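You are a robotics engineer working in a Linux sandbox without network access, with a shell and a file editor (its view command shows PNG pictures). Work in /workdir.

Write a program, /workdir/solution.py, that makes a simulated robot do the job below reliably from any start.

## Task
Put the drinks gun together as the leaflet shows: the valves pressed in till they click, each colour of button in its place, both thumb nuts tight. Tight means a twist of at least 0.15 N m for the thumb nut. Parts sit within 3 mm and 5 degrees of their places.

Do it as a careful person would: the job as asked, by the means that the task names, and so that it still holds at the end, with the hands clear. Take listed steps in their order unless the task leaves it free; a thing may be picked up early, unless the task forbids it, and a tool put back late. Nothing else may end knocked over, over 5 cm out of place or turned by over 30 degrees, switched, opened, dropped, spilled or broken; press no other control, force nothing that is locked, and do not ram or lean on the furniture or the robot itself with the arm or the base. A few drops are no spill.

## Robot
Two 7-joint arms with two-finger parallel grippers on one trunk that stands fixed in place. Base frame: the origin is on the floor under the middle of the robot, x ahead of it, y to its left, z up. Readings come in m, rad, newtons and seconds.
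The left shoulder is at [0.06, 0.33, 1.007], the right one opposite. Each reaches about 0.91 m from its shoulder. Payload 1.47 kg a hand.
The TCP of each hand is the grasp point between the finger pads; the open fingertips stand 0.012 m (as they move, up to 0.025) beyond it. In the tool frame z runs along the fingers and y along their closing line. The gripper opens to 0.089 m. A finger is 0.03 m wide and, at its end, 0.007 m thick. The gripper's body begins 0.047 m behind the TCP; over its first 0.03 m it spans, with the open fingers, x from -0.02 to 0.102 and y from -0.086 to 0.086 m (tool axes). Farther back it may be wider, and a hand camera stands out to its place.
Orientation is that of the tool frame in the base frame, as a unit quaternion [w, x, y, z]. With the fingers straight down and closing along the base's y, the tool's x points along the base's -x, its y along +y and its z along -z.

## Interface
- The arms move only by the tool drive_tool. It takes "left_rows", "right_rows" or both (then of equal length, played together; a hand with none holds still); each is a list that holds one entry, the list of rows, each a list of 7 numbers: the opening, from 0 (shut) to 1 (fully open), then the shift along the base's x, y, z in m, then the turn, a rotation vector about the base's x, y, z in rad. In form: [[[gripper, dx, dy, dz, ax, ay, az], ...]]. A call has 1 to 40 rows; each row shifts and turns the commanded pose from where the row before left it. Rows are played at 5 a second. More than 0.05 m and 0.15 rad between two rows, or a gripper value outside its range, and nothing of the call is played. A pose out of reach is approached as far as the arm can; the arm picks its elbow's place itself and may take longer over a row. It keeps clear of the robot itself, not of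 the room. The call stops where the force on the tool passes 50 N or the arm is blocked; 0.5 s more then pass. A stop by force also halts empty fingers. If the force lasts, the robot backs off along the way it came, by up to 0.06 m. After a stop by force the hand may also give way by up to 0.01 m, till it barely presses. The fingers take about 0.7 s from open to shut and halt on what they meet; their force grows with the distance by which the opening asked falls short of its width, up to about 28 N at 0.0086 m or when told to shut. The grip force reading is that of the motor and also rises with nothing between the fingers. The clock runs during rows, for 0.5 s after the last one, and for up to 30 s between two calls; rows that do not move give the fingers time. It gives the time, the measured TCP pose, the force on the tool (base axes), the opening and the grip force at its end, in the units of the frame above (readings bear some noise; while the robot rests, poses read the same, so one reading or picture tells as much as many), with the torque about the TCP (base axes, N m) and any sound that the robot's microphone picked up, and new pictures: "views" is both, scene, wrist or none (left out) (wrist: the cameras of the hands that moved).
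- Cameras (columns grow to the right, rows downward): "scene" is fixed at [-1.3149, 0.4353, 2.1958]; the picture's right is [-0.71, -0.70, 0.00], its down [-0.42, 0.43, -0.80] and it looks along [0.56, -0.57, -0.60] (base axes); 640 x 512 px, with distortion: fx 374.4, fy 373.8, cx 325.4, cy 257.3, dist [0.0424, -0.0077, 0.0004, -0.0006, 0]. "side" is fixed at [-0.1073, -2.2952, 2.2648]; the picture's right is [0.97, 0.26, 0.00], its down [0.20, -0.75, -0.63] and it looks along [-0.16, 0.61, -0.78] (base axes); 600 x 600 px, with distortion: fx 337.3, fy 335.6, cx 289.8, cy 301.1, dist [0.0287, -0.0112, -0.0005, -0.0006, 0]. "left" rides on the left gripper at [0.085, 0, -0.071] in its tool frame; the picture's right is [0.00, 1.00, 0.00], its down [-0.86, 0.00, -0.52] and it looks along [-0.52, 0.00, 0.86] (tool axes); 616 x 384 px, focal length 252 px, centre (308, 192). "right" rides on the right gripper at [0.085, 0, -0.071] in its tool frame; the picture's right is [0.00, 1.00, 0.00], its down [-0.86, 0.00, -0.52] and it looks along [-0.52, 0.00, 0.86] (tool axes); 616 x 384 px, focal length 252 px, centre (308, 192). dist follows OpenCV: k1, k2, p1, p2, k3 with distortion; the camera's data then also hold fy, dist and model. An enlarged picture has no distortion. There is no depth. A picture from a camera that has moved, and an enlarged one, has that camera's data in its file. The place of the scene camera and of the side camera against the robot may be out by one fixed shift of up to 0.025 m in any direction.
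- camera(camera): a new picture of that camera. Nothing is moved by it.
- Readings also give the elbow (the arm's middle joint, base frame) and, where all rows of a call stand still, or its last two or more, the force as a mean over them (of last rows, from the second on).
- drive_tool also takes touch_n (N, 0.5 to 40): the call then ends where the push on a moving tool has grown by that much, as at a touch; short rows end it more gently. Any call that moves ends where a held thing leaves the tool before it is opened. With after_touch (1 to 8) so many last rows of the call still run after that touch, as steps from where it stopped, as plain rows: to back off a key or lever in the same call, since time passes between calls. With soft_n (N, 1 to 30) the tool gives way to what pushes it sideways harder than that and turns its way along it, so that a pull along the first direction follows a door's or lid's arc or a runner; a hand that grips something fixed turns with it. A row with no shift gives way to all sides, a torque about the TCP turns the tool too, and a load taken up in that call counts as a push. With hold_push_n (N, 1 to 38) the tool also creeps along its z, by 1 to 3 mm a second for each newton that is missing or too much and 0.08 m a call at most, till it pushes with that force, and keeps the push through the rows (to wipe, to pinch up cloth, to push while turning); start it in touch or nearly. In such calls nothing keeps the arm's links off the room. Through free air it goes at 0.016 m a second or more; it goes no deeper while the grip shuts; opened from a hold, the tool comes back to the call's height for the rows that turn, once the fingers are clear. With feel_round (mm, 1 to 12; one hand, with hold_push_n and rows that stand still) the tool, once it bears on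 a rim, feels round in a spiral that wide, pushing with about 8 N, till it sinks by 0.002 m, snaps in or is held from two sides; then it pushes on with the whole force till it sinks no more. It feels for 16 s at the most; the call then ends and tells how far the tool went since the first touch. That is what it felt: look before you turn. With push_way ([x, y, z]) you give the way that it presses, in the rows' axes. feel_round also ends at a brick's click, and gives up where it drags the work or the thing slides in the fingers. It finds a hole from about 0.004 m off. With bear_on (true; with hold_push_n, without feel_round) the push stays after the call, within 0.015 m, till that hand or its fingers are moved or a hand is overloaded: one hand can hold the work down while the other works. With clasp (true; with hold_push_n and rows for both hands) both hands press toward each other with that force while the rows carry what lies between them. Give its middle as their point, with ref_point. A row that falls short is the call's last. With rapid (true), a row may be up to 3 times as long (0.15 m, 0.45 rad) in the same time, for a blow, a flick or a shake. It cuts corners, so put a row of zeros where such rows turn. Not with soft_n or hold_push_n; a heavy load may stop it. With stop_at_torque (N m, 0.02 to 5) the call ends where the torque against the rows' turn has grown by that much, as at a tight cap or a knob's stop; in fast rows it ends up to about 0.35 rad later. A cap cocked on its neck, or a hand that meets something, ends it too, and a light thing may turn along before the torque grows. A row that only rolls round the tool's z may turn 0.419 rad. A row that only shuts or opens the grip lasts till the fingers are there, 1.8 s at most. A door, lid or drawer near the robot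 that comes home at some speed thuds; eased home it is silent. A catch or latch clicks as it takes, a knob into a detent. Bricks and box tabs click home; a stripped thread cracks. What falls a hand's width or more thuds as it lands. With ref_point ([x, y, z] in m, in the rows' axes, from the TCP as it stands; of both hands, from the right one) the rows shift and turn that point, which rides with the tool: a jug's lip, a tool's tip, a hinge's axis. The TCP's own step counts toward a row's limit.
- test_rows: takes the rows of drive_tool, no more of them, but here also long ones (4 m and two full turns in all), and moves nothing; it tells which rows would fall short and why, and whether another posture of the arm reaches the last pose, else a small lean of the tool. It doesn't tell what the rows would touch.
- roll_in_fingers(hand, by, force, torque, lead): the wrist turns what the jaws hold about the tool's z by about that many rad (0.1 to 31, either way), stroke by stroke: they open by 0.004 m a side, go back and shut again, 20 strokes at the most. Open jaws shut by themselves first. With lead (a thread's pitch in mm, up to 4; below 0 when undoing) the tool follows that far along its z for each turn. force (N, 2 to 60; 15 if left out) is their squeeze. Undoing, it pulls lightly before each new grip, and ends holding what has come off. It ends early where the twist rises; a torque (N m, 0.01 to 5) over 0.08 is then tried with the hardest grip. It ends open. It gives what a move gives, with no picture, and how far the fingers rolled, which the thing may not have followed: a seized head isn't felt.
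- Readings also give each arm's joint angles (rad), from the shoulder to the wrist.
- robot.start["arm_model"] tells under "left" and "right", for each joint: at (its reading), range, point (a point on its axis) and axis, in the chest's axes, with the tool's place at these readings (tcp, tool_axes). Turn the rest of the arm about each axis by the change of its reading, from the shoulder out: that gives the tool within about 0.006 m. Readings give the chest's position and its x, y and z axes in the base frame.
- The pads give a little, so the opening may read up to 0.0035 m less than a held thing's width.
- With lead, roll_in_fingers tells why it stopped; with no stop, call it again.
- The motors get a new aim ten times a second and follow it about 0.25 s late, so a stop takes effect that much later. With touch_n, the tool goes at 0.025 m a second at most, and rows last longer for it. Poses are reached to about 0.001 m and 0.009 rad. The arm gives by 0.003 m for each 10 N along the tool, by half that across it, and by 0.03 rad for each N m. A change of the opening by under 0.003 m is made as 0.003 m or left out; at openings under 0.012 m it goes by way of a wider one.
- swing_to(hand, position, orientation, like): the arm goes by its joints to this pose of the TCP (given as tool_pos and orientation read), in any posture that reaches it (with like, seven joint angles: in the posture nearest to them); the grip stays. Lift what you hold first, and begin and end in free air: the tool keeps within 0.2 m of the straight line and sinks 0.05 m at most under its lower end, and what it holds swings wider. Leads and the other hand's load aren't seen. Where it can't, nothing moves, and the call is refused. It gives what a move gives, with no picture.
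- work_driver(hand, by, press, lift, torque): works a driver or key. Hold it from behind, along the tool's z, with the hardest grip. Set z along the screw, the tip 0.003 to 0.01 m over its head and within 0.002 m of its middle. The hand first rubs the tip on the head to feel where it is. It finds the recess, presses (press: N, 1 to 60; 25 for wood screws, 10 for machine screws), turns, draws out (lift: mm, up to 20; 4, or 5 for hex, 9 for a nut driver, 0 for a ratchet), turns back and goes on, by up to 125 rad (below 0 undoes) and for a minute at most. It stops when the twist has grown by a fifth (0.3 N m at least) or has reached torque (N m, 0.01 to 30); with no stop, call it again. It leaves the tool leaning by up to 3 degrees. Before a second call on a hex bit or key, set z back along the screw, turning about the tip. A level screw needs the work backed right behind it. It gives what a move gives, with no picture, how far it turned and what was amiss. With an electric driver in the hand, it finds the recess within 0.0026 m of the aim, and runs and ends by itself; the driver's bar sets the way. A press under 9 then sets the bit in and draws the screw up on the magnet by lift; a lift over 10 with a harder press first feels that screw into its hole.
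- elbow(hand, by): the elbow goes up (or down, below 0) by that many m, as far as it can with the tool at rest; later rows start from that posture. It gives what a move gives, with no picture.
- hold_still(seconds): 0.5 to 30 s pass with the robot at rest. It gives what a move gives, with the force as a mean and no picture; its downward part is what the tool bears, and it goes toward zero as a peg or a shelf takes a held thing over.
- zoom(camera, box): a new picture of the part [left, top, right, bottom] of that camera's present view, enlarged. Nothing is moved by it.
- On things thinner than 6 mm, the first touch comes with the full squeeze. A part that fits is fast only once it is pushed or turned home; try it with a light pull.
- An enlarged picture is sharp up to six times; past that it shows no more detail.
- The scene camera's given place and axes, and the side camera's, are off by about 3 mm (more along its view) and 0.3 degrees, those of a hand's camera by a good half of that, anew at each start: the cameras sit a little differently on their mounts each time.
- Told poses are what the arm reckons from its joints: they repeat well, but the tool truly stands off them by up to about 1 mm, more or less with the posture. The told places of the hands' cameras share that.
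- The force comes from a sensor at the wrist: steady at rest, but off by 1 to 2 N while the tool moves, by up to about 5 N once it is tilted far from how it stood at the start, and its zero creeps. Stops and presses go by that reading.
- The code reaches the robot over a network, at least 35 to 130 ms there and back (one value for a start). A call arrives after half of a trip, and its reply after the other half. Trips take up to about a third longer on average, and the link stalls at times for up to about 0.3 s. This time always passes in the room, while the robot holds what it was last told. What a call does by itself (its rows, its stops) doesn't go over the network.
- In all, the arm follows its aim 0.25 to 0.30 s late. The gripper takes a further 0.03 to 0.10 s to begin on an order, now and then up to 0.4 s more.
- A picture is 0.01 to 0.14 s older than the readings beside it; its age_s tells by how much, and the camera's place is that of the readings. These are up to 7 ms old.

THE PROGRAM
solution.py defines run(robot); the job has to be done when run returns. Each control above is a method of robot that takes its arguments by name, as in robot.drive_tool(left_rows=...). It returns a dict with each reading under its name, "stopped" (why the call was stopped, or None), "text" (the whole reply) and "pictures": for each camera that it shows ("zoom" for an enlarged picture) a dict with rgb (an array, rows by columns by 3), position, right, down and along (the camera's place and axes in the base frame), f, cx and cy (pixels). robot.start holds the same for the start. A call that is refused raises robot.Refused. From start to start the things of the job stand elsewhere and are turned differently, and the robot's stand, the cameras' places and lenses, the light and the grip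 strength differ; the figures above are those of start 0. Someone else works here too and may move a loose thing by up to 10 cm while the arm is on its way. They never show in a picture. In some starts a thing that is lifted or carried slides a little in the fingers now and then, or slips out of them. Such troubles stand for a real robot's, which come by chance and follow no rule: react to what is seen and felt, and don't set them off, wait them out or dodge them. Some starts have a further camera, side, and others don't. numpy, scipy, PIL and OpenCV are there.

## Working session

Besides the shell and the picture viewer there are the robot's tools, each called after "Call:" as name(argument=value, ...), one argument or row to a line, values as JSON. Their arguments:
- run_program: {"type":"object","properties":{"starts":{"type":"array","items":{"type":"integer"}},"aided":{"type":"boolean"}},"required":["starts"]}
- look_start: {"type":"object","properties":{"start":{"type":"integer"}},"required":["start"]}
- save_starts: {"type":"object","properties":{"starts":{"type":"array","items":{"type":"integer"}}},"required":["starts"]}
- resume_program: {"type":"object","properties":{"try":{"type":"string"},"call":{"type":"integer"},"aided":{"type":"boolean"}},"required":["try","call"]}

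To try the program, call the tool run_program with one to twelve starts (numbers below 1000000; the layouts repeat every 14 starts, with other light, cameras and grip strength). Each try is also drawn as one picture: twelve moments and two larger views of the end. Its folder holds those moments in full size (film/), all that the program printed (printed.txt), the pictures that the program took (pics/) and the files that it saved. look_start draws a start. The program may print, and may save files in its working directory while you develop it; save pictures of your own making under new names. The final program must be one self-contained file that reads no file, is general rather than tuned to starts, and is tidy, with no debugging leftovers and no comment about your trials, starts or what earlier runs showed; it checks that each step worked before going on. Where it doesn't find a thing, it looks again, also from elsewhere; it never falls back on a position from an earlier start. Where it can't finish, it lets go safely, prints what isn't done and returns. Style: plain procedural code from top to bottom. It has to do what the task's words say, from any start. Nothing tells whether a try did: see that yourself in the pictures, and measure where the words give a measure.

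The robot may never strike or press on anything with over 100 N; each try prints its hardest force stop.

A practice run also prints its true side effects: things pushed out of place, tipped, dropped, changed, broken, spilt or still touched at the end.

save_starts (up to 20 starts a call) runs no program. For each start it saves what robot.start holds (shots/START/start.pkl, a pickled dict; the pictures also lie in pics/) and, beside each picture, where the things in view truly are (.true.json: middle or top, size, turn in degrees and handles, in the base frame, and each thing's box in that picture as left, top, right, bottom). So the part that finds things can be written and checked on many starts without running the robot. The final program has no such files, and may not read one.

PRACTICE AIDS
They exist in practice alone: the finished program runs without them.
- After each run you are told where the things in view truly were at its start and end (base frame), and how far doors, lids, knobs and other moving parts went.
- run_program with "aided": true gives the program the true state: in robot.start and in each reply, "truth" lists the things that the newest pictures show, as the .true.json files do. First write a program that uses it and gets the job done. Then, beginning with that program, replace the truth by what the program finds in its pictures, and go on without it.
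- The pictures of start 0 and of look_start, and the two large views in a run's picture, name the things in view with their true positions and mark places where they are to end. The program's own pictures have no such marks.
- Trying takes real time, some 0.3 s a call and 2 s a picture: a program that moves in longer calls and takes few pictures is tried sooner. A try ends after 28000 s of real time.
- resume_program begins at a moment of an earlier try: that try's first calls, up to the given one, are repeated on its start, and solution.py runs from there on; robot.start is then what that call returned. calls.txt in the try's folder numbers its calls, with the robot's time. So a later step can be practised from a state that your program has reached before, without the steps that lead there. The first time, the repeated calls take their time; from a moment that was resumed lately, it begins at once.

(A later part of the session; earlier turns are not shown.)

View /workdir/pics/m.png

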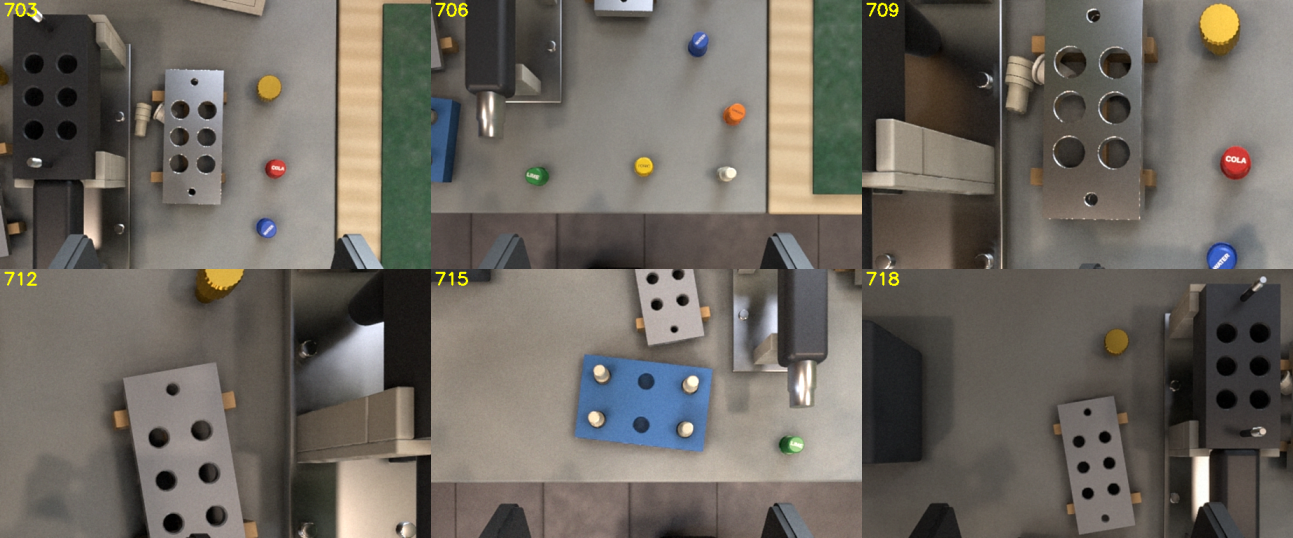

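```bash
cd /workdir && cp -r src src_v8pre && wc -l src/*.py && cat src/a_head.py src/e_plan.py src/g_tip.py
```

```text
   138 src/a_head.py
   122 src/b_vis.py
   334 src/c_models.py
   183 src/d_motion.py
   240 src/e_plan.py
   170 src/f_search.py
   195 src/g_handle.py
   155 src/g_stray.py
   291 src/g_tip.py
   277 src/h_job.py
  2105 total
"""Put the drinks gun together: valves, retainer plate, buttons, face plate, thumb nuts.

The hands work leaning forward with the camera on the upper side, so that it looks
straight down. Every part is measured just before it is taken, again in the fingers,
and once more in its place. Lengths are in metres, angles in radians.
"""
import contextlib
import itertools

import cv2
import numpy as np
from scipy.ndimage import maximum_filter
from scipy.spatial.transform import Rotation

MM = 0.001
UP = np.array([0.0, 0.0, 1.0])
HANDS = ("left", "right")

# The hand and its camera, in the tool frame.
FULL_OPENING = 0.0887
CAMERA_PLACE = np.array([0.085, 0.0, -0.071])
CAMERA_AXES = np.array([[0.0, 1.0, 0.0], [-0.8563, 0.0, -0.5164], [-0.5164, 0.0, 0.8563]])
JOINT_STIFFNESS = np.array([1150.0, 1150, 770, 770, 770, 615, 615])
TOOL_GIVE = np.array([0.15, 0.15, 0.3]) * MM
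EASY_POSTURE = np.array([0.0, -0.3, 0.0, 2.1, 0.0, 1.0, 0.0])

# The kit. Round parts are stacks of (radius, bottom, top). The gun's frame has its origin in
# the middle of its top face, x from the handle to the far stud and y to the left.
USUAL_TABLE_HEIGHT = 0.73
GUN_HEIGHT = 73.5 * MM
GUN_BLOCKS = np.array([  # middle x and y, half length and width, top, bottom
    [0, 0, 63, 28, 0, -25], [-118, 0, 56, 17, -2, -28], [-191, 0, 17, 11, -4, -26], [22, 0, 12, 12, -25, -58],
    [58, 0, 10, 35, -14, -74], [-54, 0, 14, 35, -14, -74], [-150, 0, 7, 18, -28, -74], [-47, 0, 118, 41, -69, -74],
    *[[x, y, 4, 4, -66, -74] for x in (0, -110) for y in (-32, 32)]]) * MM
HANDLE_TOP = np.array([-110.0, 0, -2]) * MM
STACKS = {"valve": np.array([[7.0, 0, 16], [5.0, 16, 31]]) * MM,
          "button": np.array([[9.5, 0, 1.5], [8.0, 1.5, 17]]) * MM,
          "nut": np.array([[6.7, 0, 11], [11.5, 11, 22]]) * MM}
RINGS = {"valve": np.array([[6.0, 0], [7, 5], [7, 11]]) * MM,  # further circles that show: radius, height
         "button": np.array([[5.7, 0]]) * MM, "nut": np.array([[3.3, 0]]) * MM}
PLATES = {"retainer": {"thickness": 5 * MM, "hole": 5.9 * MM, "feet": 0.0},
          "face plate": {"thickness": 10 * MM, "hole": 9.0 * MM, "feet": 5 * MM}}
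PLATE_HALF = np.array([62.0, 27.0]) * MM
REST_HEIGHT = 12 * MM
REST_BLOCKS = np.array([[38, 5, 39, 12], [-38, 5, 39, 12], [0, 38, 5, 4]]) * MM  # middle x, half length and width, top
VALVE_IN_RACK = 4 * MM
BORES = np.array([[x, y, 0.0] for x in (25, 0, -25) for y in (12.5, -12.5)]) * MM
LEAFLET_COLOURS = ("red", "yellow", "green", "orange", "white", "blue")
PART_COLOURS = {"valve": ("white",), "button": LEAFLET_COLOURS, "nut": ("yellow", "orange")}
TINTS = {  # hue and its spread, least and most saturation, brightness in the shade; all against the table's grey
    "valve": (46, 20, 0.08, 0.25, 0.8), "nut": (40, 14, 0.6, 1, 0.25),
    "red button": (350, 20, 0.4, 1, 0.25), "yellow button": (53, 21, 0.5, 1, 0.4),
    "green button": (128, 52, 0.35, 1, 0.2), "orange button": (21, 11, 0.6, 1, 0.4),
    "white button": (0, 180, 0, 0.12, 1.4), "blue button": (235, 50, 0.4, 1, 0.2)}
STUDS = np.array([[51.0, 0, 0], [-51.0, 0, 0]]) * MM
STUD_HEIGHT = 25 * MM
SEAT_HEIGHTS = {"valve": -15.5 * MM, "retainer": 0.0, "button": 7 * MM, "face plate": 5 * MM, "nut": 15.5 * MM}

# How each part is held: how high over its foot the pads' lowest corners lie and how far behind
# its middle, its width there, and the openings for taking it and for letting it go.
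GRIPS = {kind: dict(zip(("height", "behind", "width", "take", "release"), np.array(values) * MM))
         for kind, values in {"valve": (18.5, 2, 10, 24, 14), "button": (8, 1, 16, 29, 20),
                              "nut": (12, 1, 23, 36, 29), "retainer": (-3, 4, 54, 62, 60),
                              "face plate": (-2, 4, 54, 62, 60)}.items()}

# How each part goes in, as heights over its seat: where it first meets the gun, how far down the fingers
# take it, where it is well in and where it will do on a second go; then the pushes (N) that it may need.
ENTRIES = {kind: dict(zip(("rim", "deepest", "well in", "will do"), np.array(heights) * MM), pushes=pushes)
           for kind, heights, pushes in (("valve", (15.5, 6, 8.5, 12.5), (8, 13, 17, 20)),
                                         ("retainer", (25, 4, 11, 11), (2, 3, 4)),
                                         ("button", (8.5, 2, 5, 5), (4, 7, 12)),
                                         ("face plate", (20, 2, 11, 11), (3, 4, 4, 5, 6)),
                                         ("nut", (9.5, 4, 7.5, 7.5), (3,)))}
NUT_STROKE = 0.8
TILTS = (-0.35, -0.2, 0.0, 0.25, 0.5, 0.75, 0.95, 1.1, 1.2)

# Where the cameras look the table over: x and y of the place under the camera, its height, and the
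# y and the span of the picture's middle. The last two of the usual views look under the gun.
USUAL_VIEWS = ((-0.015, -0.125, 0.3, -0.125, 0.27), (-0.195, -0.125, 0.3, -0.125, 0.27), (-0.03, -0.18, 0.19, 0, 0.17),
               (-0.03, 0.18, 0.19, 0, 0.17), (-0.195, 0.125, 0.3, 0.125, 0.27), (-0.015, 0.125, 0.3, 0.125, 0.27))
FURTHER_VIEWS = ((0.06, 0.25, 0.3, 0.25, 0.3), (-0.14, 0.25, 0.3, 0.25, 0.3), (-0.2, 0, 0.25, 0, 0.3),
                 (0.08, 0, 0.3, 0, 0.3), (0.06, -0.25, 0.3, -0.25, 0.3), (-0.14, -0.25, 0.3, -0.25, 0.3))

state = {}


class Trouble(Exception):
    """A step did not work out; the caller looks again and tries anew."""


# ---------------------------------------------------------------- geometry

def turn(vector):
    return Rotation.from_rotvec(vector).as_matrix()


def about_z(angle):
    return turn(UP * angle)


def heading(yaw):
    return np.array([np.cos(yaw), np.sin(yaw), 0.0])


def yaw_of(axes):
    return np.arctan2(axes[1, 0], axes[0, 0])


def wrap(angle, period=2 * np.pi):
    return (angle + period / 2) % period - period / 2


def unit(vectors):
    return vectors / np.linalg.norm(vectors, axis=-1, keepdims=True)


def raised(pose, height):
    return pose[0] + height * UP, pose[1]


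def between(a, b, share):
    return a[0] + share * (b[0] - a[0]), turn(share * Rotation.from_matrix(b[1] @ a[1].T).as_rotvec()) @ a[1]


def on_gun(points):
    """Points of the gun's frame in the base frame."""
    return state["gun"][0] + np.asarray(points) @ state["gun"][1].T


def table_height():
    return state["gun"][0][2] - GUN_HEIGHT


def leaning(yaw, tilt, roll=0.0):
    """Tool axes: fingers down, their tips swung forward along yaw by tilt, the camera on top."""
    z = np.sin(tilt) * heading(yaw) - np.cos(tilt) * UP
    x = np.cos(tilt) * heading(yaw) + np.sin(tilt) * UP
    return turn(roll * heading(yaw)) @ np.column_stack([x, np.cross(z, x), z])


# ---------------------------------------------------------------- room and reach

def hand_points(opening):
    """Points on the hand's outline, in the tool frame."""
    tip, points = fingertip(opening), []
    outline = [(x, 0.0) for x in np.arange(-15, 16, 3.0)]
    outline += [(way * (15 + 2 * (back > 40)), back) for way in (-1, 1) for back in np.arange(3, 88, 4.0)]
    for x, back in outline:
        thickness = np.interp(back, [0, 6, 30, 45, 55, 76, 90], [7.5, 12, 16, 34, 45, 45, 35])
        points += [(x * MM, side * (opening / 2 + out * MM), tip - back * MM)
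                   for side in (1, -1) for out in (0, thickness / 2, thickness)]
    points += [(x, y, z) for x in np.linspace(-0.02, 0.102, 9) for y in (-0.035, 0, 0.035) for z in (-0.047, -0.1)]
    points += [(x, y, z) for x, z in ((22 * MM, -0.033), (-22 * MM, -0.033), (-0.056, -0.08), (-0.056, -0.098))
               for y in (-0.018, 0, 0.018)]
    wrist = [circle(0, 0, -back, np.interp(back, [0.085, 0.13, 0.19, 0.235], [0.04, 0.05, 0.052, 0.07]), 16)[:, :3]
             for back in np.linspace(0.085, 0.235, 8)]
    return np.vstack([points] + wrist)


def pad_points(opening):
    """Points on the edges of the two pads, in the tool frame."""
    points = hand_points(opening)
    return points[(np.abs(points[:, 1]) < opening / 2 + 0.1 * MM) & (points[:, 2] > -0.01)]


def load_points():
    """Points on the held part's outline, in the tool frame."""
    place, axes = state["held"]["in_hand"]
    return place + part_points(state["held"]["kind"]) @ axes.T


def block(place, yaw, half, top, radius=0.0, bottom=0.0):
    """An obstacle: a level box with its upright edges rounded by radius."""
    return [place[0], place[1], yaw, half[0], half[1], radius, bottom, top]


def part_blocks(kind, place, axes):
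    """A part in any pose as a few blocks."""
    if kind in PLATES:
        pieces = 1 if axes[2, 2] > 0.999 else 6
        half = np.append(PLATE_HALF / [pieces, pieces / 2 if pieces > 1 else 1], part_height(kind) / 2)
        spans = [np.arange(h - whole, whole, 2 * h) for h, whole in zip(half, PLATE_HALF)]
        middles = itertools.product(*spans, half[2:])
        extent = np.abs(about_z(-yaw_of(axes)) @ axes) @ half
        return [block(middle, yaw_of(axes), extent, middle[2] + extent[2], 0, middle[2] - extent[2])
                for middle in place + np.array(list(middles)) @ axes.T]
    axis, blocks = axes[:, 2], []
    lean, rise = np.hypot(*axis[:2]), abs(axis[2])
    for radius, bottom, top in STACKS[kind]:
        middle, half = place + axis * (bottom + top) / 2, (top - bottom) / 2
        extent = half * rise + radius * lean
        blocks.append(block(middle, np.arctan2(axis[1], axis[0]), (half * lean, radius * (1 - rise)),
                            middle[2] + extent, radius * rise, middle[2] - extent))
    return blocks


def obstacles(without=None):
    """The table with all that is known to stand on it, but for one loose part."""
    if state["gun"] is None:
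        return np.array([block((0, 0), 0, (9, 9), USUAL_TABLE_HEIGHT + 0.12)])
    (_, _, level), axes = state["gun"]
    blocks = [block((0, 0), 0, (9, 9), table_height())] + sum(state["fixtures"].values(), [])
    blocks += [block(on_gun([x, y, 0]), yaw_of(axes), half, level + top, 0, level + bottom)
               for x, y, *half, top, bottom in GUN_BLOCKS]
    blocks += [block(stud, 0, (0, 0), level + STUD_HEIGHT, 3 * MM, level) for stud in on_gun(STUDS)]
    for kind, seat in state["built"]:
        blocks += part_blocks(kind, on_gun(seat), axes)
    for part in state["loose"]:
        if part is not without:
            blocks += part_blocks(part["kind"], *part["pose"])
    return np.array(blocks)


def solid(blocks):
    """The same blocks with no space under them, as they are met from above."""
    return blocks * [1, 1, 1, 1, 1, 1, 0, 1]


def surroundings():
    """What stands round the kit is not mapped, so the hands had better stay high there, most of all at the leaflet."""
    sides = [(0.1, 0.57, 0.08), (0.1, -0.57, 0.08)] + [(0.4 + 0.033 * step, 0, 0.08 + 0.06 * step) for step in range(4)]
    return np.array([block(on_gun([x, y, 0]), yaw_of(state["gun"][1]), (0.3, 0.3), table_height() + top)
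                     for x, y, top in sides])


def gaps(points, blocks):
    """How far each point is from each block; below zero inside it."""
    x, y, yaw, half_x, half_y, radius, bottom, top = blocks.T
    dx, dy = points[..., :1] - x, points[..., 1:2] - y
    along = np.abs(dx * np.cos(yaw) + dy * np.sin(yaw)) - half_x
    across = np.abs(dy * np.cos(yaw) - dx * np.sin(yaw)) - half_y
    beside = np.hypot(along.clip(0), across.clip(0)) + np.maximum(along, across).clip(None, 0) - radius
    above = np.maximum(points[..., 2:] - top, bottom - points[..., 2:])
    return np.hypot(beside.clip(0), above.clip(0)) + np.maximum(beside, above).clip(None, 0)


def room(points, target, blocks):
    """The least gap between the blocks and points that ride with the tool."""
    return gaps(target[0] + points @ target[1].T, blocks).min()


def bearing(hand, place):
    offset = place - state["shoulder"][hand]
    return np.arctan2(offset[1], offset[0])


def reach_cost(hand, target):
    """How awkward a pose is for an arm: stretched, folded or twisted. Infinite if out of reach."""
    wrist = target[0] - 0.247 * target[1][:, 2] - state["shoulder"][hand]
    along = wrist @ target[1][:, 2]
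    distance = np.hypot(along, np.sqrt(wrist @ wrist - along ** 2) - 0.076)
    twist = wrap(yaw_of(target[1]) - bearing(hand, target[0]))
    most = 2.5 - 1.5 * np.hypot(*target[1][:2, 2])
    if not 0.13 < distance < 0.637 or abs(twist) > most:
        return np.inf
    return max(0, (distance - 0.61) / 0.02, (0.2 - distance) / 0.03) ** 2 + 1.8 * (twist / most) ** 2


def crowding(points, target, blocks):
    """The cost of a pose that is tight for room, off the mapped area or has failed before; infinite if blocked."""
    placed = target[0] + points @ target[1].T
    gap = gaps(placed, blocks).min()
    if gap < 0.5 * MM:
        return np.inf
    sideways = gaps(placed, blocks + [0, 0, 0, 0, 0, 0, 0, -MM]).min()
    outside = np.interp(-gaps(placed, surroundings()).min() * state["wariness"] / MM, [0, 21, 33], [0, 7, 36])
    failed = sum(np.linalg.norm(target[0] - place) < 0.008 and np.linalg.norm(target[1] - axes) < 0.25
                 for place, axes in state["mishaps"])
    return max(0, 2.5 - gap / (2 * MM)) ** 2 + 12 * max(0, 2 - sideways / MM) + outside + 15 * failed


def pose_cost(hand, target, points, blocks):
    """How awkward it is to come straight down to a pose; infinite if it can't be done."""
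    cost = max(reach_cost(hand, target), reach_cost(hand, raised(target, 0.05)))
    return cost + crowding(points, target, solid(blocks)) if np.isfinite(cost) else cost


def reachable(hand, poses):
    reply = call("test_rows", **{f"{hand}_rows": [rows_through(hand, poses, 0.2, 0.6)]})
    return "every row is in reach" in reply["text"]


def steps_along(path):
    return (between(a, b, share) for a, b in zip(path, path[1:]) for share in
            np.linspace(0, 1, 3 + int(np.linalg.norm(b[0] - a[0]) / 0.012 + np.linalg.norm(b[1] - a[1]) / 0.2)))


def swing(hand, target):
    """Go by the joints to a pose, with the elbow up and the wrist in the middle of its range if there is a way."""
    like = EASY_POSTURE.copy()
    like[0] = bearing(hand, target[0]) * state["arm_model"][hand]["axis"][0][2]
    position, orientation = target[0].tolist(), np.roll(Rotation.from_matrix(target[1]).as_quat(), 1).tolist()
    try:
        call("swing_to", hand=hand, position=position, orientation=orientation, like=like.tolist())
    except Trouble:
        log("  any posture")  #DEV
        call("swing_to", hand=hand, position=position, orientation=orientation)
    state["aim"][hand] = pose(hand)


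def cramped(hand):
    """Whether the arm has wound a joint, other than the elbow, up to its end."""
    (low, high), angles = np.array(state["arm_model"][hand]["range"]).T, reading(hand, "joint angles")
    return np.delete(np.minimum(angles - low, high - angles), 3).min() < 0.08


def creep(hand, *poses, touch=5, settle=0):
< truncated lines 320-424 >
...LTS[0], TILTS[-1])
        up = UP @ leaning(0, tilt)
        spare = -0.015 * abs(up[0]) - ((offset + part_points(kind) @ turned.T) @ up).min()
        if abs(tilt - wanted) <= slack and spare > (-2 if cost else 1.5) * MM:
            return tilt, cost + 12 * abs(tilt - wanted) + max(0, 3 - spare / MM)
    return 0.0, np.inf


def loose_grips(part):
    """The ways to grip a round part however it lies, each with what it costs to set the part right from there.

    A part that lies nearly square to the pads is taken to come square; another one can only be moved.
    """
    kind, (place, axes) = part["kind"], part["pose"]
    middle, lowest = middle_of(kind, place, axes), outline_of(part)[:, 2].min()
    for angle, tilt in itertools.product(np.arange(32) * np.pi / 16, TILTS):
        yaw = np.arctan2(axes[1, 2], axes[0, 2]) + angle
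        tool = leaning(yaw, tilt)
        reach, hand = min((reach_cost(hand, (middle, tool)) + 3 * (hand != state["working"]), hand) for hand in HANDS)
        if not np.isfinite(reach):
            continue
        turned = tool.T @ axes
        askew = abs(turned[1, 2])
        if askew < 0.22:
            turned = Rotation.align_vectors([turned[:, 2] * [1, 0, 1]], [turned[:, 2]])[0].as_matrix() @ turned
        for ahead, height in itertools.product(np.arange(-21, 22, 3.0), (2, 4, 5.4, 7, 10, 14, 19)):
            corner = np.append(middle[:2], lowest + height * MM) + ahead * MM * heading(yaw)
            tips = corner + tool[:, 0] * (0.015 if tilt >= 0 else -0.015)
            offset = (middle - tips) @ tool - middle_of(kind, 0, turned)
            low, high, length = bite(kind, offset, turned)
            if length >= 5 * MM and high - low > 9 * MM:
                end_tilt, cost = way_down(kind, offset, turned) if askew < 0.22 else (tilt, 18 + 6 * (askew < 0.97))
                shift = np.array([0, (low + high) / 2, -fingertip(high - low)])
                yield {"cost": cost + reach + 15 * askew * (askew < 0.22) + max(0, 5 - length / (2 * MM)), "hand": hand,
                       "yaw": yaw, "target": (tips + tool @ shift, tool), "width": high - low,
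                       "in_hand": (offset - shift, turned), "end_tilt": end_tilt}


def approach_to(target, points, blocks):
    """A path to a pose, from above or else from behind, and what it costs for want of room."""
    cost, behind = crowding(points, target, solid(blocks)), (target[0] - 0.04 * heading(yaw_of(target[1])), target[1])
    if np.isfinite(cost) or not np.isfinite(crowding(points, target, blocks)):
        return [raised(target, 0.04), target], cost
    path = [raised(behind, 0.04), behind, target]
    return path, 3 + max(crowding(points, step, blocks) for step in steps_along(path))


def best_grips(part):
    """The best few grips for which there is room, each with an opening and an approach."""
    blocks, found = obstacles(part), []
    for grip in sorted(loose_grips(part), key=lambda grip: grip["cost"]):
        if not np.isfinite(grip["cost"]) or (len(found) > 5 and grip["cost"] > found[5]["cost"]):
            break
        between_pads = np.vstack([pad_points(share * grip["width"]) for share in (0.0, 0.5, 1.0)])
        for opening, extra in ((grip["width"] + 13 * MM, 0), (grip["width"] + 8 * MM, 4)):
            approach, cost = approach_to(grip["target"], np.vstack([hand_points(opening), between_pads]), blocks)
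            if np.isfinite(cost):
                found.append(dict(grip, cost=grip["cost"] + cost + extra, opening=opening, approach=approach))
        found.sort(key=lambda grip: grip["cost"])
    return found[:6]


def outline_of(part):
    return part["pose"][0] + part_points(part["kind"]) @ part["pose"][1].T


def nearness(outline, walls):
    """How closely some blocks hem in an outline."""
    return 400 * (0.025 - gaps(outline, solid(np.array(walls))).min(axis=1, initial=1.0)).clip(0).mean()


def ways_out(part, hemmed):
    """Level shifts of a part on its support, the best first and each with its cost, that give the hemmed one room."""
    kind, outline, blocks, found = part["kind"], outline_of(part), obstacles(part), []
    foot = outline[:, 2].min()
    walls, hands = blocks[blocks[:, -1] > foot + 2.5 * MM], np.zeros((0, 3))
    if kind in PLATES:
        walls = walls[(gaps(outline * [1, 1, 0], solid(walls)).min(axis=0) > 0) | (walls[:, -1] > outline[:, 2].max())]
        picks = [pick_pose(part, angle, (0.65, 0, 0, 5 * MM)) for angle in (0, np.pi)]
        place, axes = min(picks, key=lambda pick: min(reach_cost(hand, pick) for hand in HANDS))
        hands = place + hand_points(GRIPS[kind]["take"]) @ axes.T

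    def hindrance(shift):
        if hemmed is not part:
            return nearness(outline_of(hemmed) - shift, part_blocks(kind, *part["pose"]))
        if kind in PLATES:
            return 600 * (4 * MM - gaps(hands + shift, solid(blocks[1:])).min(axis=0)).clip(0).sum()
        return nearness(outline + shift, walls)

    def farthest(shift):
        return ((outline + shift - state["gun"][0]) @ state["gun"][1][:, 0]).max()

    for angle, length in itertools.product(np.radians(np.arange(0, 360, 15)), (0.012, 0.02, 0.03, 0.045, 0.06, 0.08)):
        shift = length * heading(angle)
        clear = gaps(outline + np.linspace(0, shift, 12)[:, None], walls).min(axis=(1, 2), initial=1.0)
        under = np.append(outline.mean(axis=0)[:2], foot - 13 * MM - REST_HEIGHT * (kind in PLATES)) + shift
        x, y, _ = (under - state["gun"][0]) @ state["gun"][1]
        supported = gaps(under, solid(blocks)).min() < -8 * MM and x > -0.24 and abs(y) < 0.24
        free = clear.min() > min(clear[0], 0) - 2.5 * MM and farthest(shift) < max(0.095, farthest(0))
        if supported and free and hindrance(shift) < min(hindrance(0) - 0.6, 0.9 * hindrance(0)):
            found.append((20 + hindrance(shift) + 50 * length - clear.min().clip(None, 0) / MM, shift))
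    return sorted(found, key=lambda way: way[0])


def best_sweep(part, hemmed):
    """The best way for the shut fingertips to push a part from behind, or to draw it by its top, so that the hemmed
    one, which may be the same, gets more room."""
    (place, axes), blocks, points, best = part["pose"], obstacles(part), hand_points(0.0), {"cost": np.inf}
    outline, crowns = outline_of(part), np.array(part_blocks(part["kind"], place, axes))[:, [0, 1, -1]]
    top, low = crowns[:, 2].max(), np.append(outline.mean(axis=0)[:2], outline[:, 2].min())
    low[2] += min(3.5 * MM, 0.4 * part_height(part["kind"]))
    if part["kind"] in PLATES:
        face = [[x, y, part_height(part["kind"])] for x in (-0.012, 0.012) for y in (-0.02, 0, 0.02)]
        crowns = place + np.array(face) @ axes.T
        top = crowns[:, 2].min()
    shifts = ways_out(part, hemmed)
    for (cost, shift), quarter, tilt in itertools.product(shifts, range(4), (0, 0.3, 0.6, 0.9, 1.15)):
        if cost > best["cost"]:
            break
        way = unit(shift)
        tool = leaning(np.arctan2(way[1], way[0]) + quarter * np.pi / 2, tilt)
        placed = points @ tool.T
        tip = placed[placed[:, 2] < placed[:, 2].min() + 0.1 * MM].mean(axis=0)
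        placed += low - tip
        back = (placed[placed[:, 2] < top] @ way).max(initial=low @ way) - (outline @ way).min() + 3 * MM
        strokes = [(low - tip - back * way, shift + 3 * MM * way, 0.0)]
        rolling = np.linalg.norm(np.cross(shift, axes[:, 2])) * (abs(axes[2, 2]) < 0.9)
        strokes += [(crown - tip, shift, 3 * MM) for crown in crowns if crown[2] > top - 3 * MM and rolling < 0.015]
        for (start, stroke, press), hand in itertools.product(strokes, HANDS):
            ends = (start, tool), (start + stroke, tool)
            total = cost + 3 * tilt + 200 * rolling + 3 * (hand != state["working"])
            total += max(reach_cost(hand, end) for end in ends)
            if total < best["cost"]:
                (way_in, entering), (way_back, leaving) = (approach_to(end, points, blocks) for end in ends)
                total += max(entering, leaving, crowding(points, between(*ends, 0.5), blocks))
                if total < best["cost"]:
                    best = {"cost": total, "hand": hand, "in": way_in, "out": way_back[::-1], "press": press}
    return best


def next_grip_cost(hand, spot, axis, blocks):
    """How awkward it will be to stand up a part that lies at a spot, which takes a nearly level hand at its top end."""
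    yaw, opening = np.arctan2(-axis[1], -axis[0]), GRIPS[state["held"]["kind"]]["take"]
    cost = pose_cost(hand, corner_pose(spot + 4 * MM * UP, yaw, TILTS[-1], opening), hand_points(opening), blocks)
    return min(cost, 20 + 8 * abs(wrap(yaw - bearing(hand, spot))))


def clear_spot(hand, tilt):
    """The tool's pose, at this tilt, for setting the held round part down where it is easy to take again."""
    blocks, options, (offset, turned) = obstacles(), [], state["held"]["in_hand"]
    points = np.vstack([hand_points(state["held"]["width"] + 9 * MM), load_points()])
    for x, y in itertools.product(np.arange(-0.235, 0.05, 0.025), np.arange(-0.2, 0.22, 0.025)):
        spot = on_gun([x, y, -GUN_HEIGHT])
        space = gaps(spot[None], solid(blocks[1:])).min()
        for swivel in (0, 0.4, -0.4, 0.8, -0.8, 1.3, -1.3, 1.8, -1.8, 2.3, -2.3) if space > 0.022 else ():
            axes = leaning(bearing(hand, spot) + swivel, tilt)
            place = spot - axes @ middle_of(state["held"]["kind"], offset, turned)
            place[2] = spot[2] - (points @ axes.T)[:, 2].min()
            cost = pose_cost(hand, (place, axes), points, blocks[1:]) + max(0, 5 - space / 0.01) ** 2
            axis = axes @ turned[:, 2]
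            if np.isfinite(cost):
                cost += next_grip_cost(hand, spot, axis, blocks) if abs(axis[2]) < 0.8 else 0
                options.append((cost + 6 * np.linalg.norm(place - pose(hand)[0]), (place, axes)))
    options = [target for _, target in sorted(options, key=lambda option: option[0])]
    if not options:
        raise Trouble("there is no free spot to set it down")
    return next((target for target in options[:40:4] if reachable(hand, [raised(target, 0.06), target])), options[0])


def set_down(hand, target):
    """Lower the held part to a pose of the tool till it touches, let it go and rise. Gives its middle."""
    travel(hand, raised(target, 0.04))
    move(hand, raised(target, 9 * MM), pace=0.02, settle=2)
    feel_down(hand, 15 * MM, touch=2.0)
    middle, opening = middle_of(state["held"]["kind"], *held_pose(hand)), state["held"]["width"] + 9 * MM
    state["held"] = None
    set_jaws(hand, opening)
    lift(hand, 0.045)
    return middle


def find_again(part, point):
    """Measure a part that has just been put at a point, and count it among the loose ones. Gives it anew."""
    state["loose"] = [other for other in state["loose"] if other is not part]
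    part = locate(part["name"], point, yaw_of(part["pose"][1]))
    if part is None:
        raise Trouble("it did not stay where it was put")
    state["loose"].append(part)
    return part


def sweep_out(part, sweep):
    """Move a part along its support with the shut fingertips. Gives it anew."""
    hand, start, end = sweep["hand"], sweep["in"][-1], sweep["out"][0]
    log("SWEEP", part["name"], hand, sweep["cost"], (end[0] - start[0]) / MM, sweep["press"], "yaw", yaw_of(start[1]), start[1][2, 0], len(sweep["in"]), len(sweep["out"]))  #DEV
    use(hand)
    state["mishaps"].append(start)
    come_to(hand, sweep["in"][0], 0.0, yaw_of(state["gun"][1]))
    creep(hand, *[raised(step, sweep["press"]) for step in sweep["in"][1:]], touch=4)
    if sweep["press"]:
        feel_down(hand, 2 * sweep["press"], touch=2.0)
        bear_down(hand, 7 if part["kind"] in PLATES else 5)
    go(hand, (state["aim"][hand][0] + end[0] - start[0], end[1]), pace=4 * MM, touch_n=14)
    short = (pose(hand)[0] - end[0]) * [1, 1, 0]
    move(hand, *[(place + short + sweep["press"] * UP, axes) for place, axes in sweep["out"]], pace=7 * MM)
    return find_again(part, middle_of(part["kind"], *part["pose"]) + end[0] - start[0] + short)


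def make_room(part):
    """Slide the loose part that hems another one in most closely away from it. Gives the hemmed one anew."""
    outline, others = outline_of(part), [other for other in state["loose"] if other is not part]
    nearest = max(others, key=lambda other: nearness(outline, part_blocks(other["kind"], *other["pose"])), default=part)
    sweep = best_sweep(nearest, part)
    if not np.isfinite(sweep["cost"]):
        raise Trouble("no hand has the room and the reach to take it and put it in")
    sweep_out(nearest, sweep)
    return find_again(part, middle_of(part["kind"], *part["pose"]))


def set_right(part, grips):
    """Move a round part that has fallen over, or stands awkwardly, a step nearer to standing free. Gives it anew."""
    hand = grips[0]["hand"]
    use(hand)
    if hand not in state["calibrated"]:
        look_down(part["pose"][0], 0.25, yaw_of(state["gun"][1]), hand)
    grip = next((grip for grip in grips if grip["hand"] == hand and reachable(hand, grip["approach"])), grips[0])
    log("REGRIP", part["name"], hand, grip["cost"], "yaw", grip["yaw"], "tilt", np.arctan2(grip["target"][1][2, 0], -grip["target"][1][2, 2]), grip["end_tilt"], "axis", grip["in_hand"][1][:, 2], len(grip["approach"]), grip["width"], grip["opening"])  #DEV
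    state["mishaps"].append(grip["target"])
    come_to(hand, grip["approach"][0], grip["opening"], yaw_of(state["gun"][1]))
    state["mishaps"].pop()
    seen = part["pose"][0]
    measure_loose(hand, part)
    approach = [(place + part["pose"][0] - seen, axes) for place, axes in grip["approach"]]
    move(hand, approach[0], settle=1)
    grasp(hand, part, approach, grip["width"], 0.025, grip["in_hand"])
    state["held"]["end_tilt"] = grip["end_tilt"]
    move(hand, *[raised(step, 1.5 * MM) for step in approach[::-1]], pace=7 * MM)
    return find_again(part, set_down(hand, clear_spot(hand, grip["end_tilt"])))


def back_off():
    """After trouble: rise, and set down what the hand still holds where it can be taken again."""
    hand, held = state["working"], state["held"]
    if holding(hand) and not go(hand, raised(pose(hand), 0.045), pace=5 * MM, touch_n=12):
        offset, turned = held["in_hand"]
        if held["kind"] in PLATES:
            axes = held["pose"][1] @ turned.T
            set_down(hand, (held["pose"][0] - axes @ offset, axes))
        else:
            set_down(hand, clear_spot(hand, held.get("end_tilt", np.arctan2(turned[0, 2], -turned[2, 2]))))
        return
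    state["held"] = None
    if state["jaws"][hand] == 0:
        set_jaws(hand, min(float(reading(hand, "opening")) + 6 * MM, FULL_OPENING))
    place, axes = pose(hand)
    if room(hand_points(state["jaws"][hand]), (place, axes), solid(obstacles()[1:])) < -3 * MM and axes[2, 0] > 0.8:
        place = place - 0.04 * heading(yaw_of(axes))
    go(hand, (place, axes), raised((place, axes), 0.045), pace=0.01)
```

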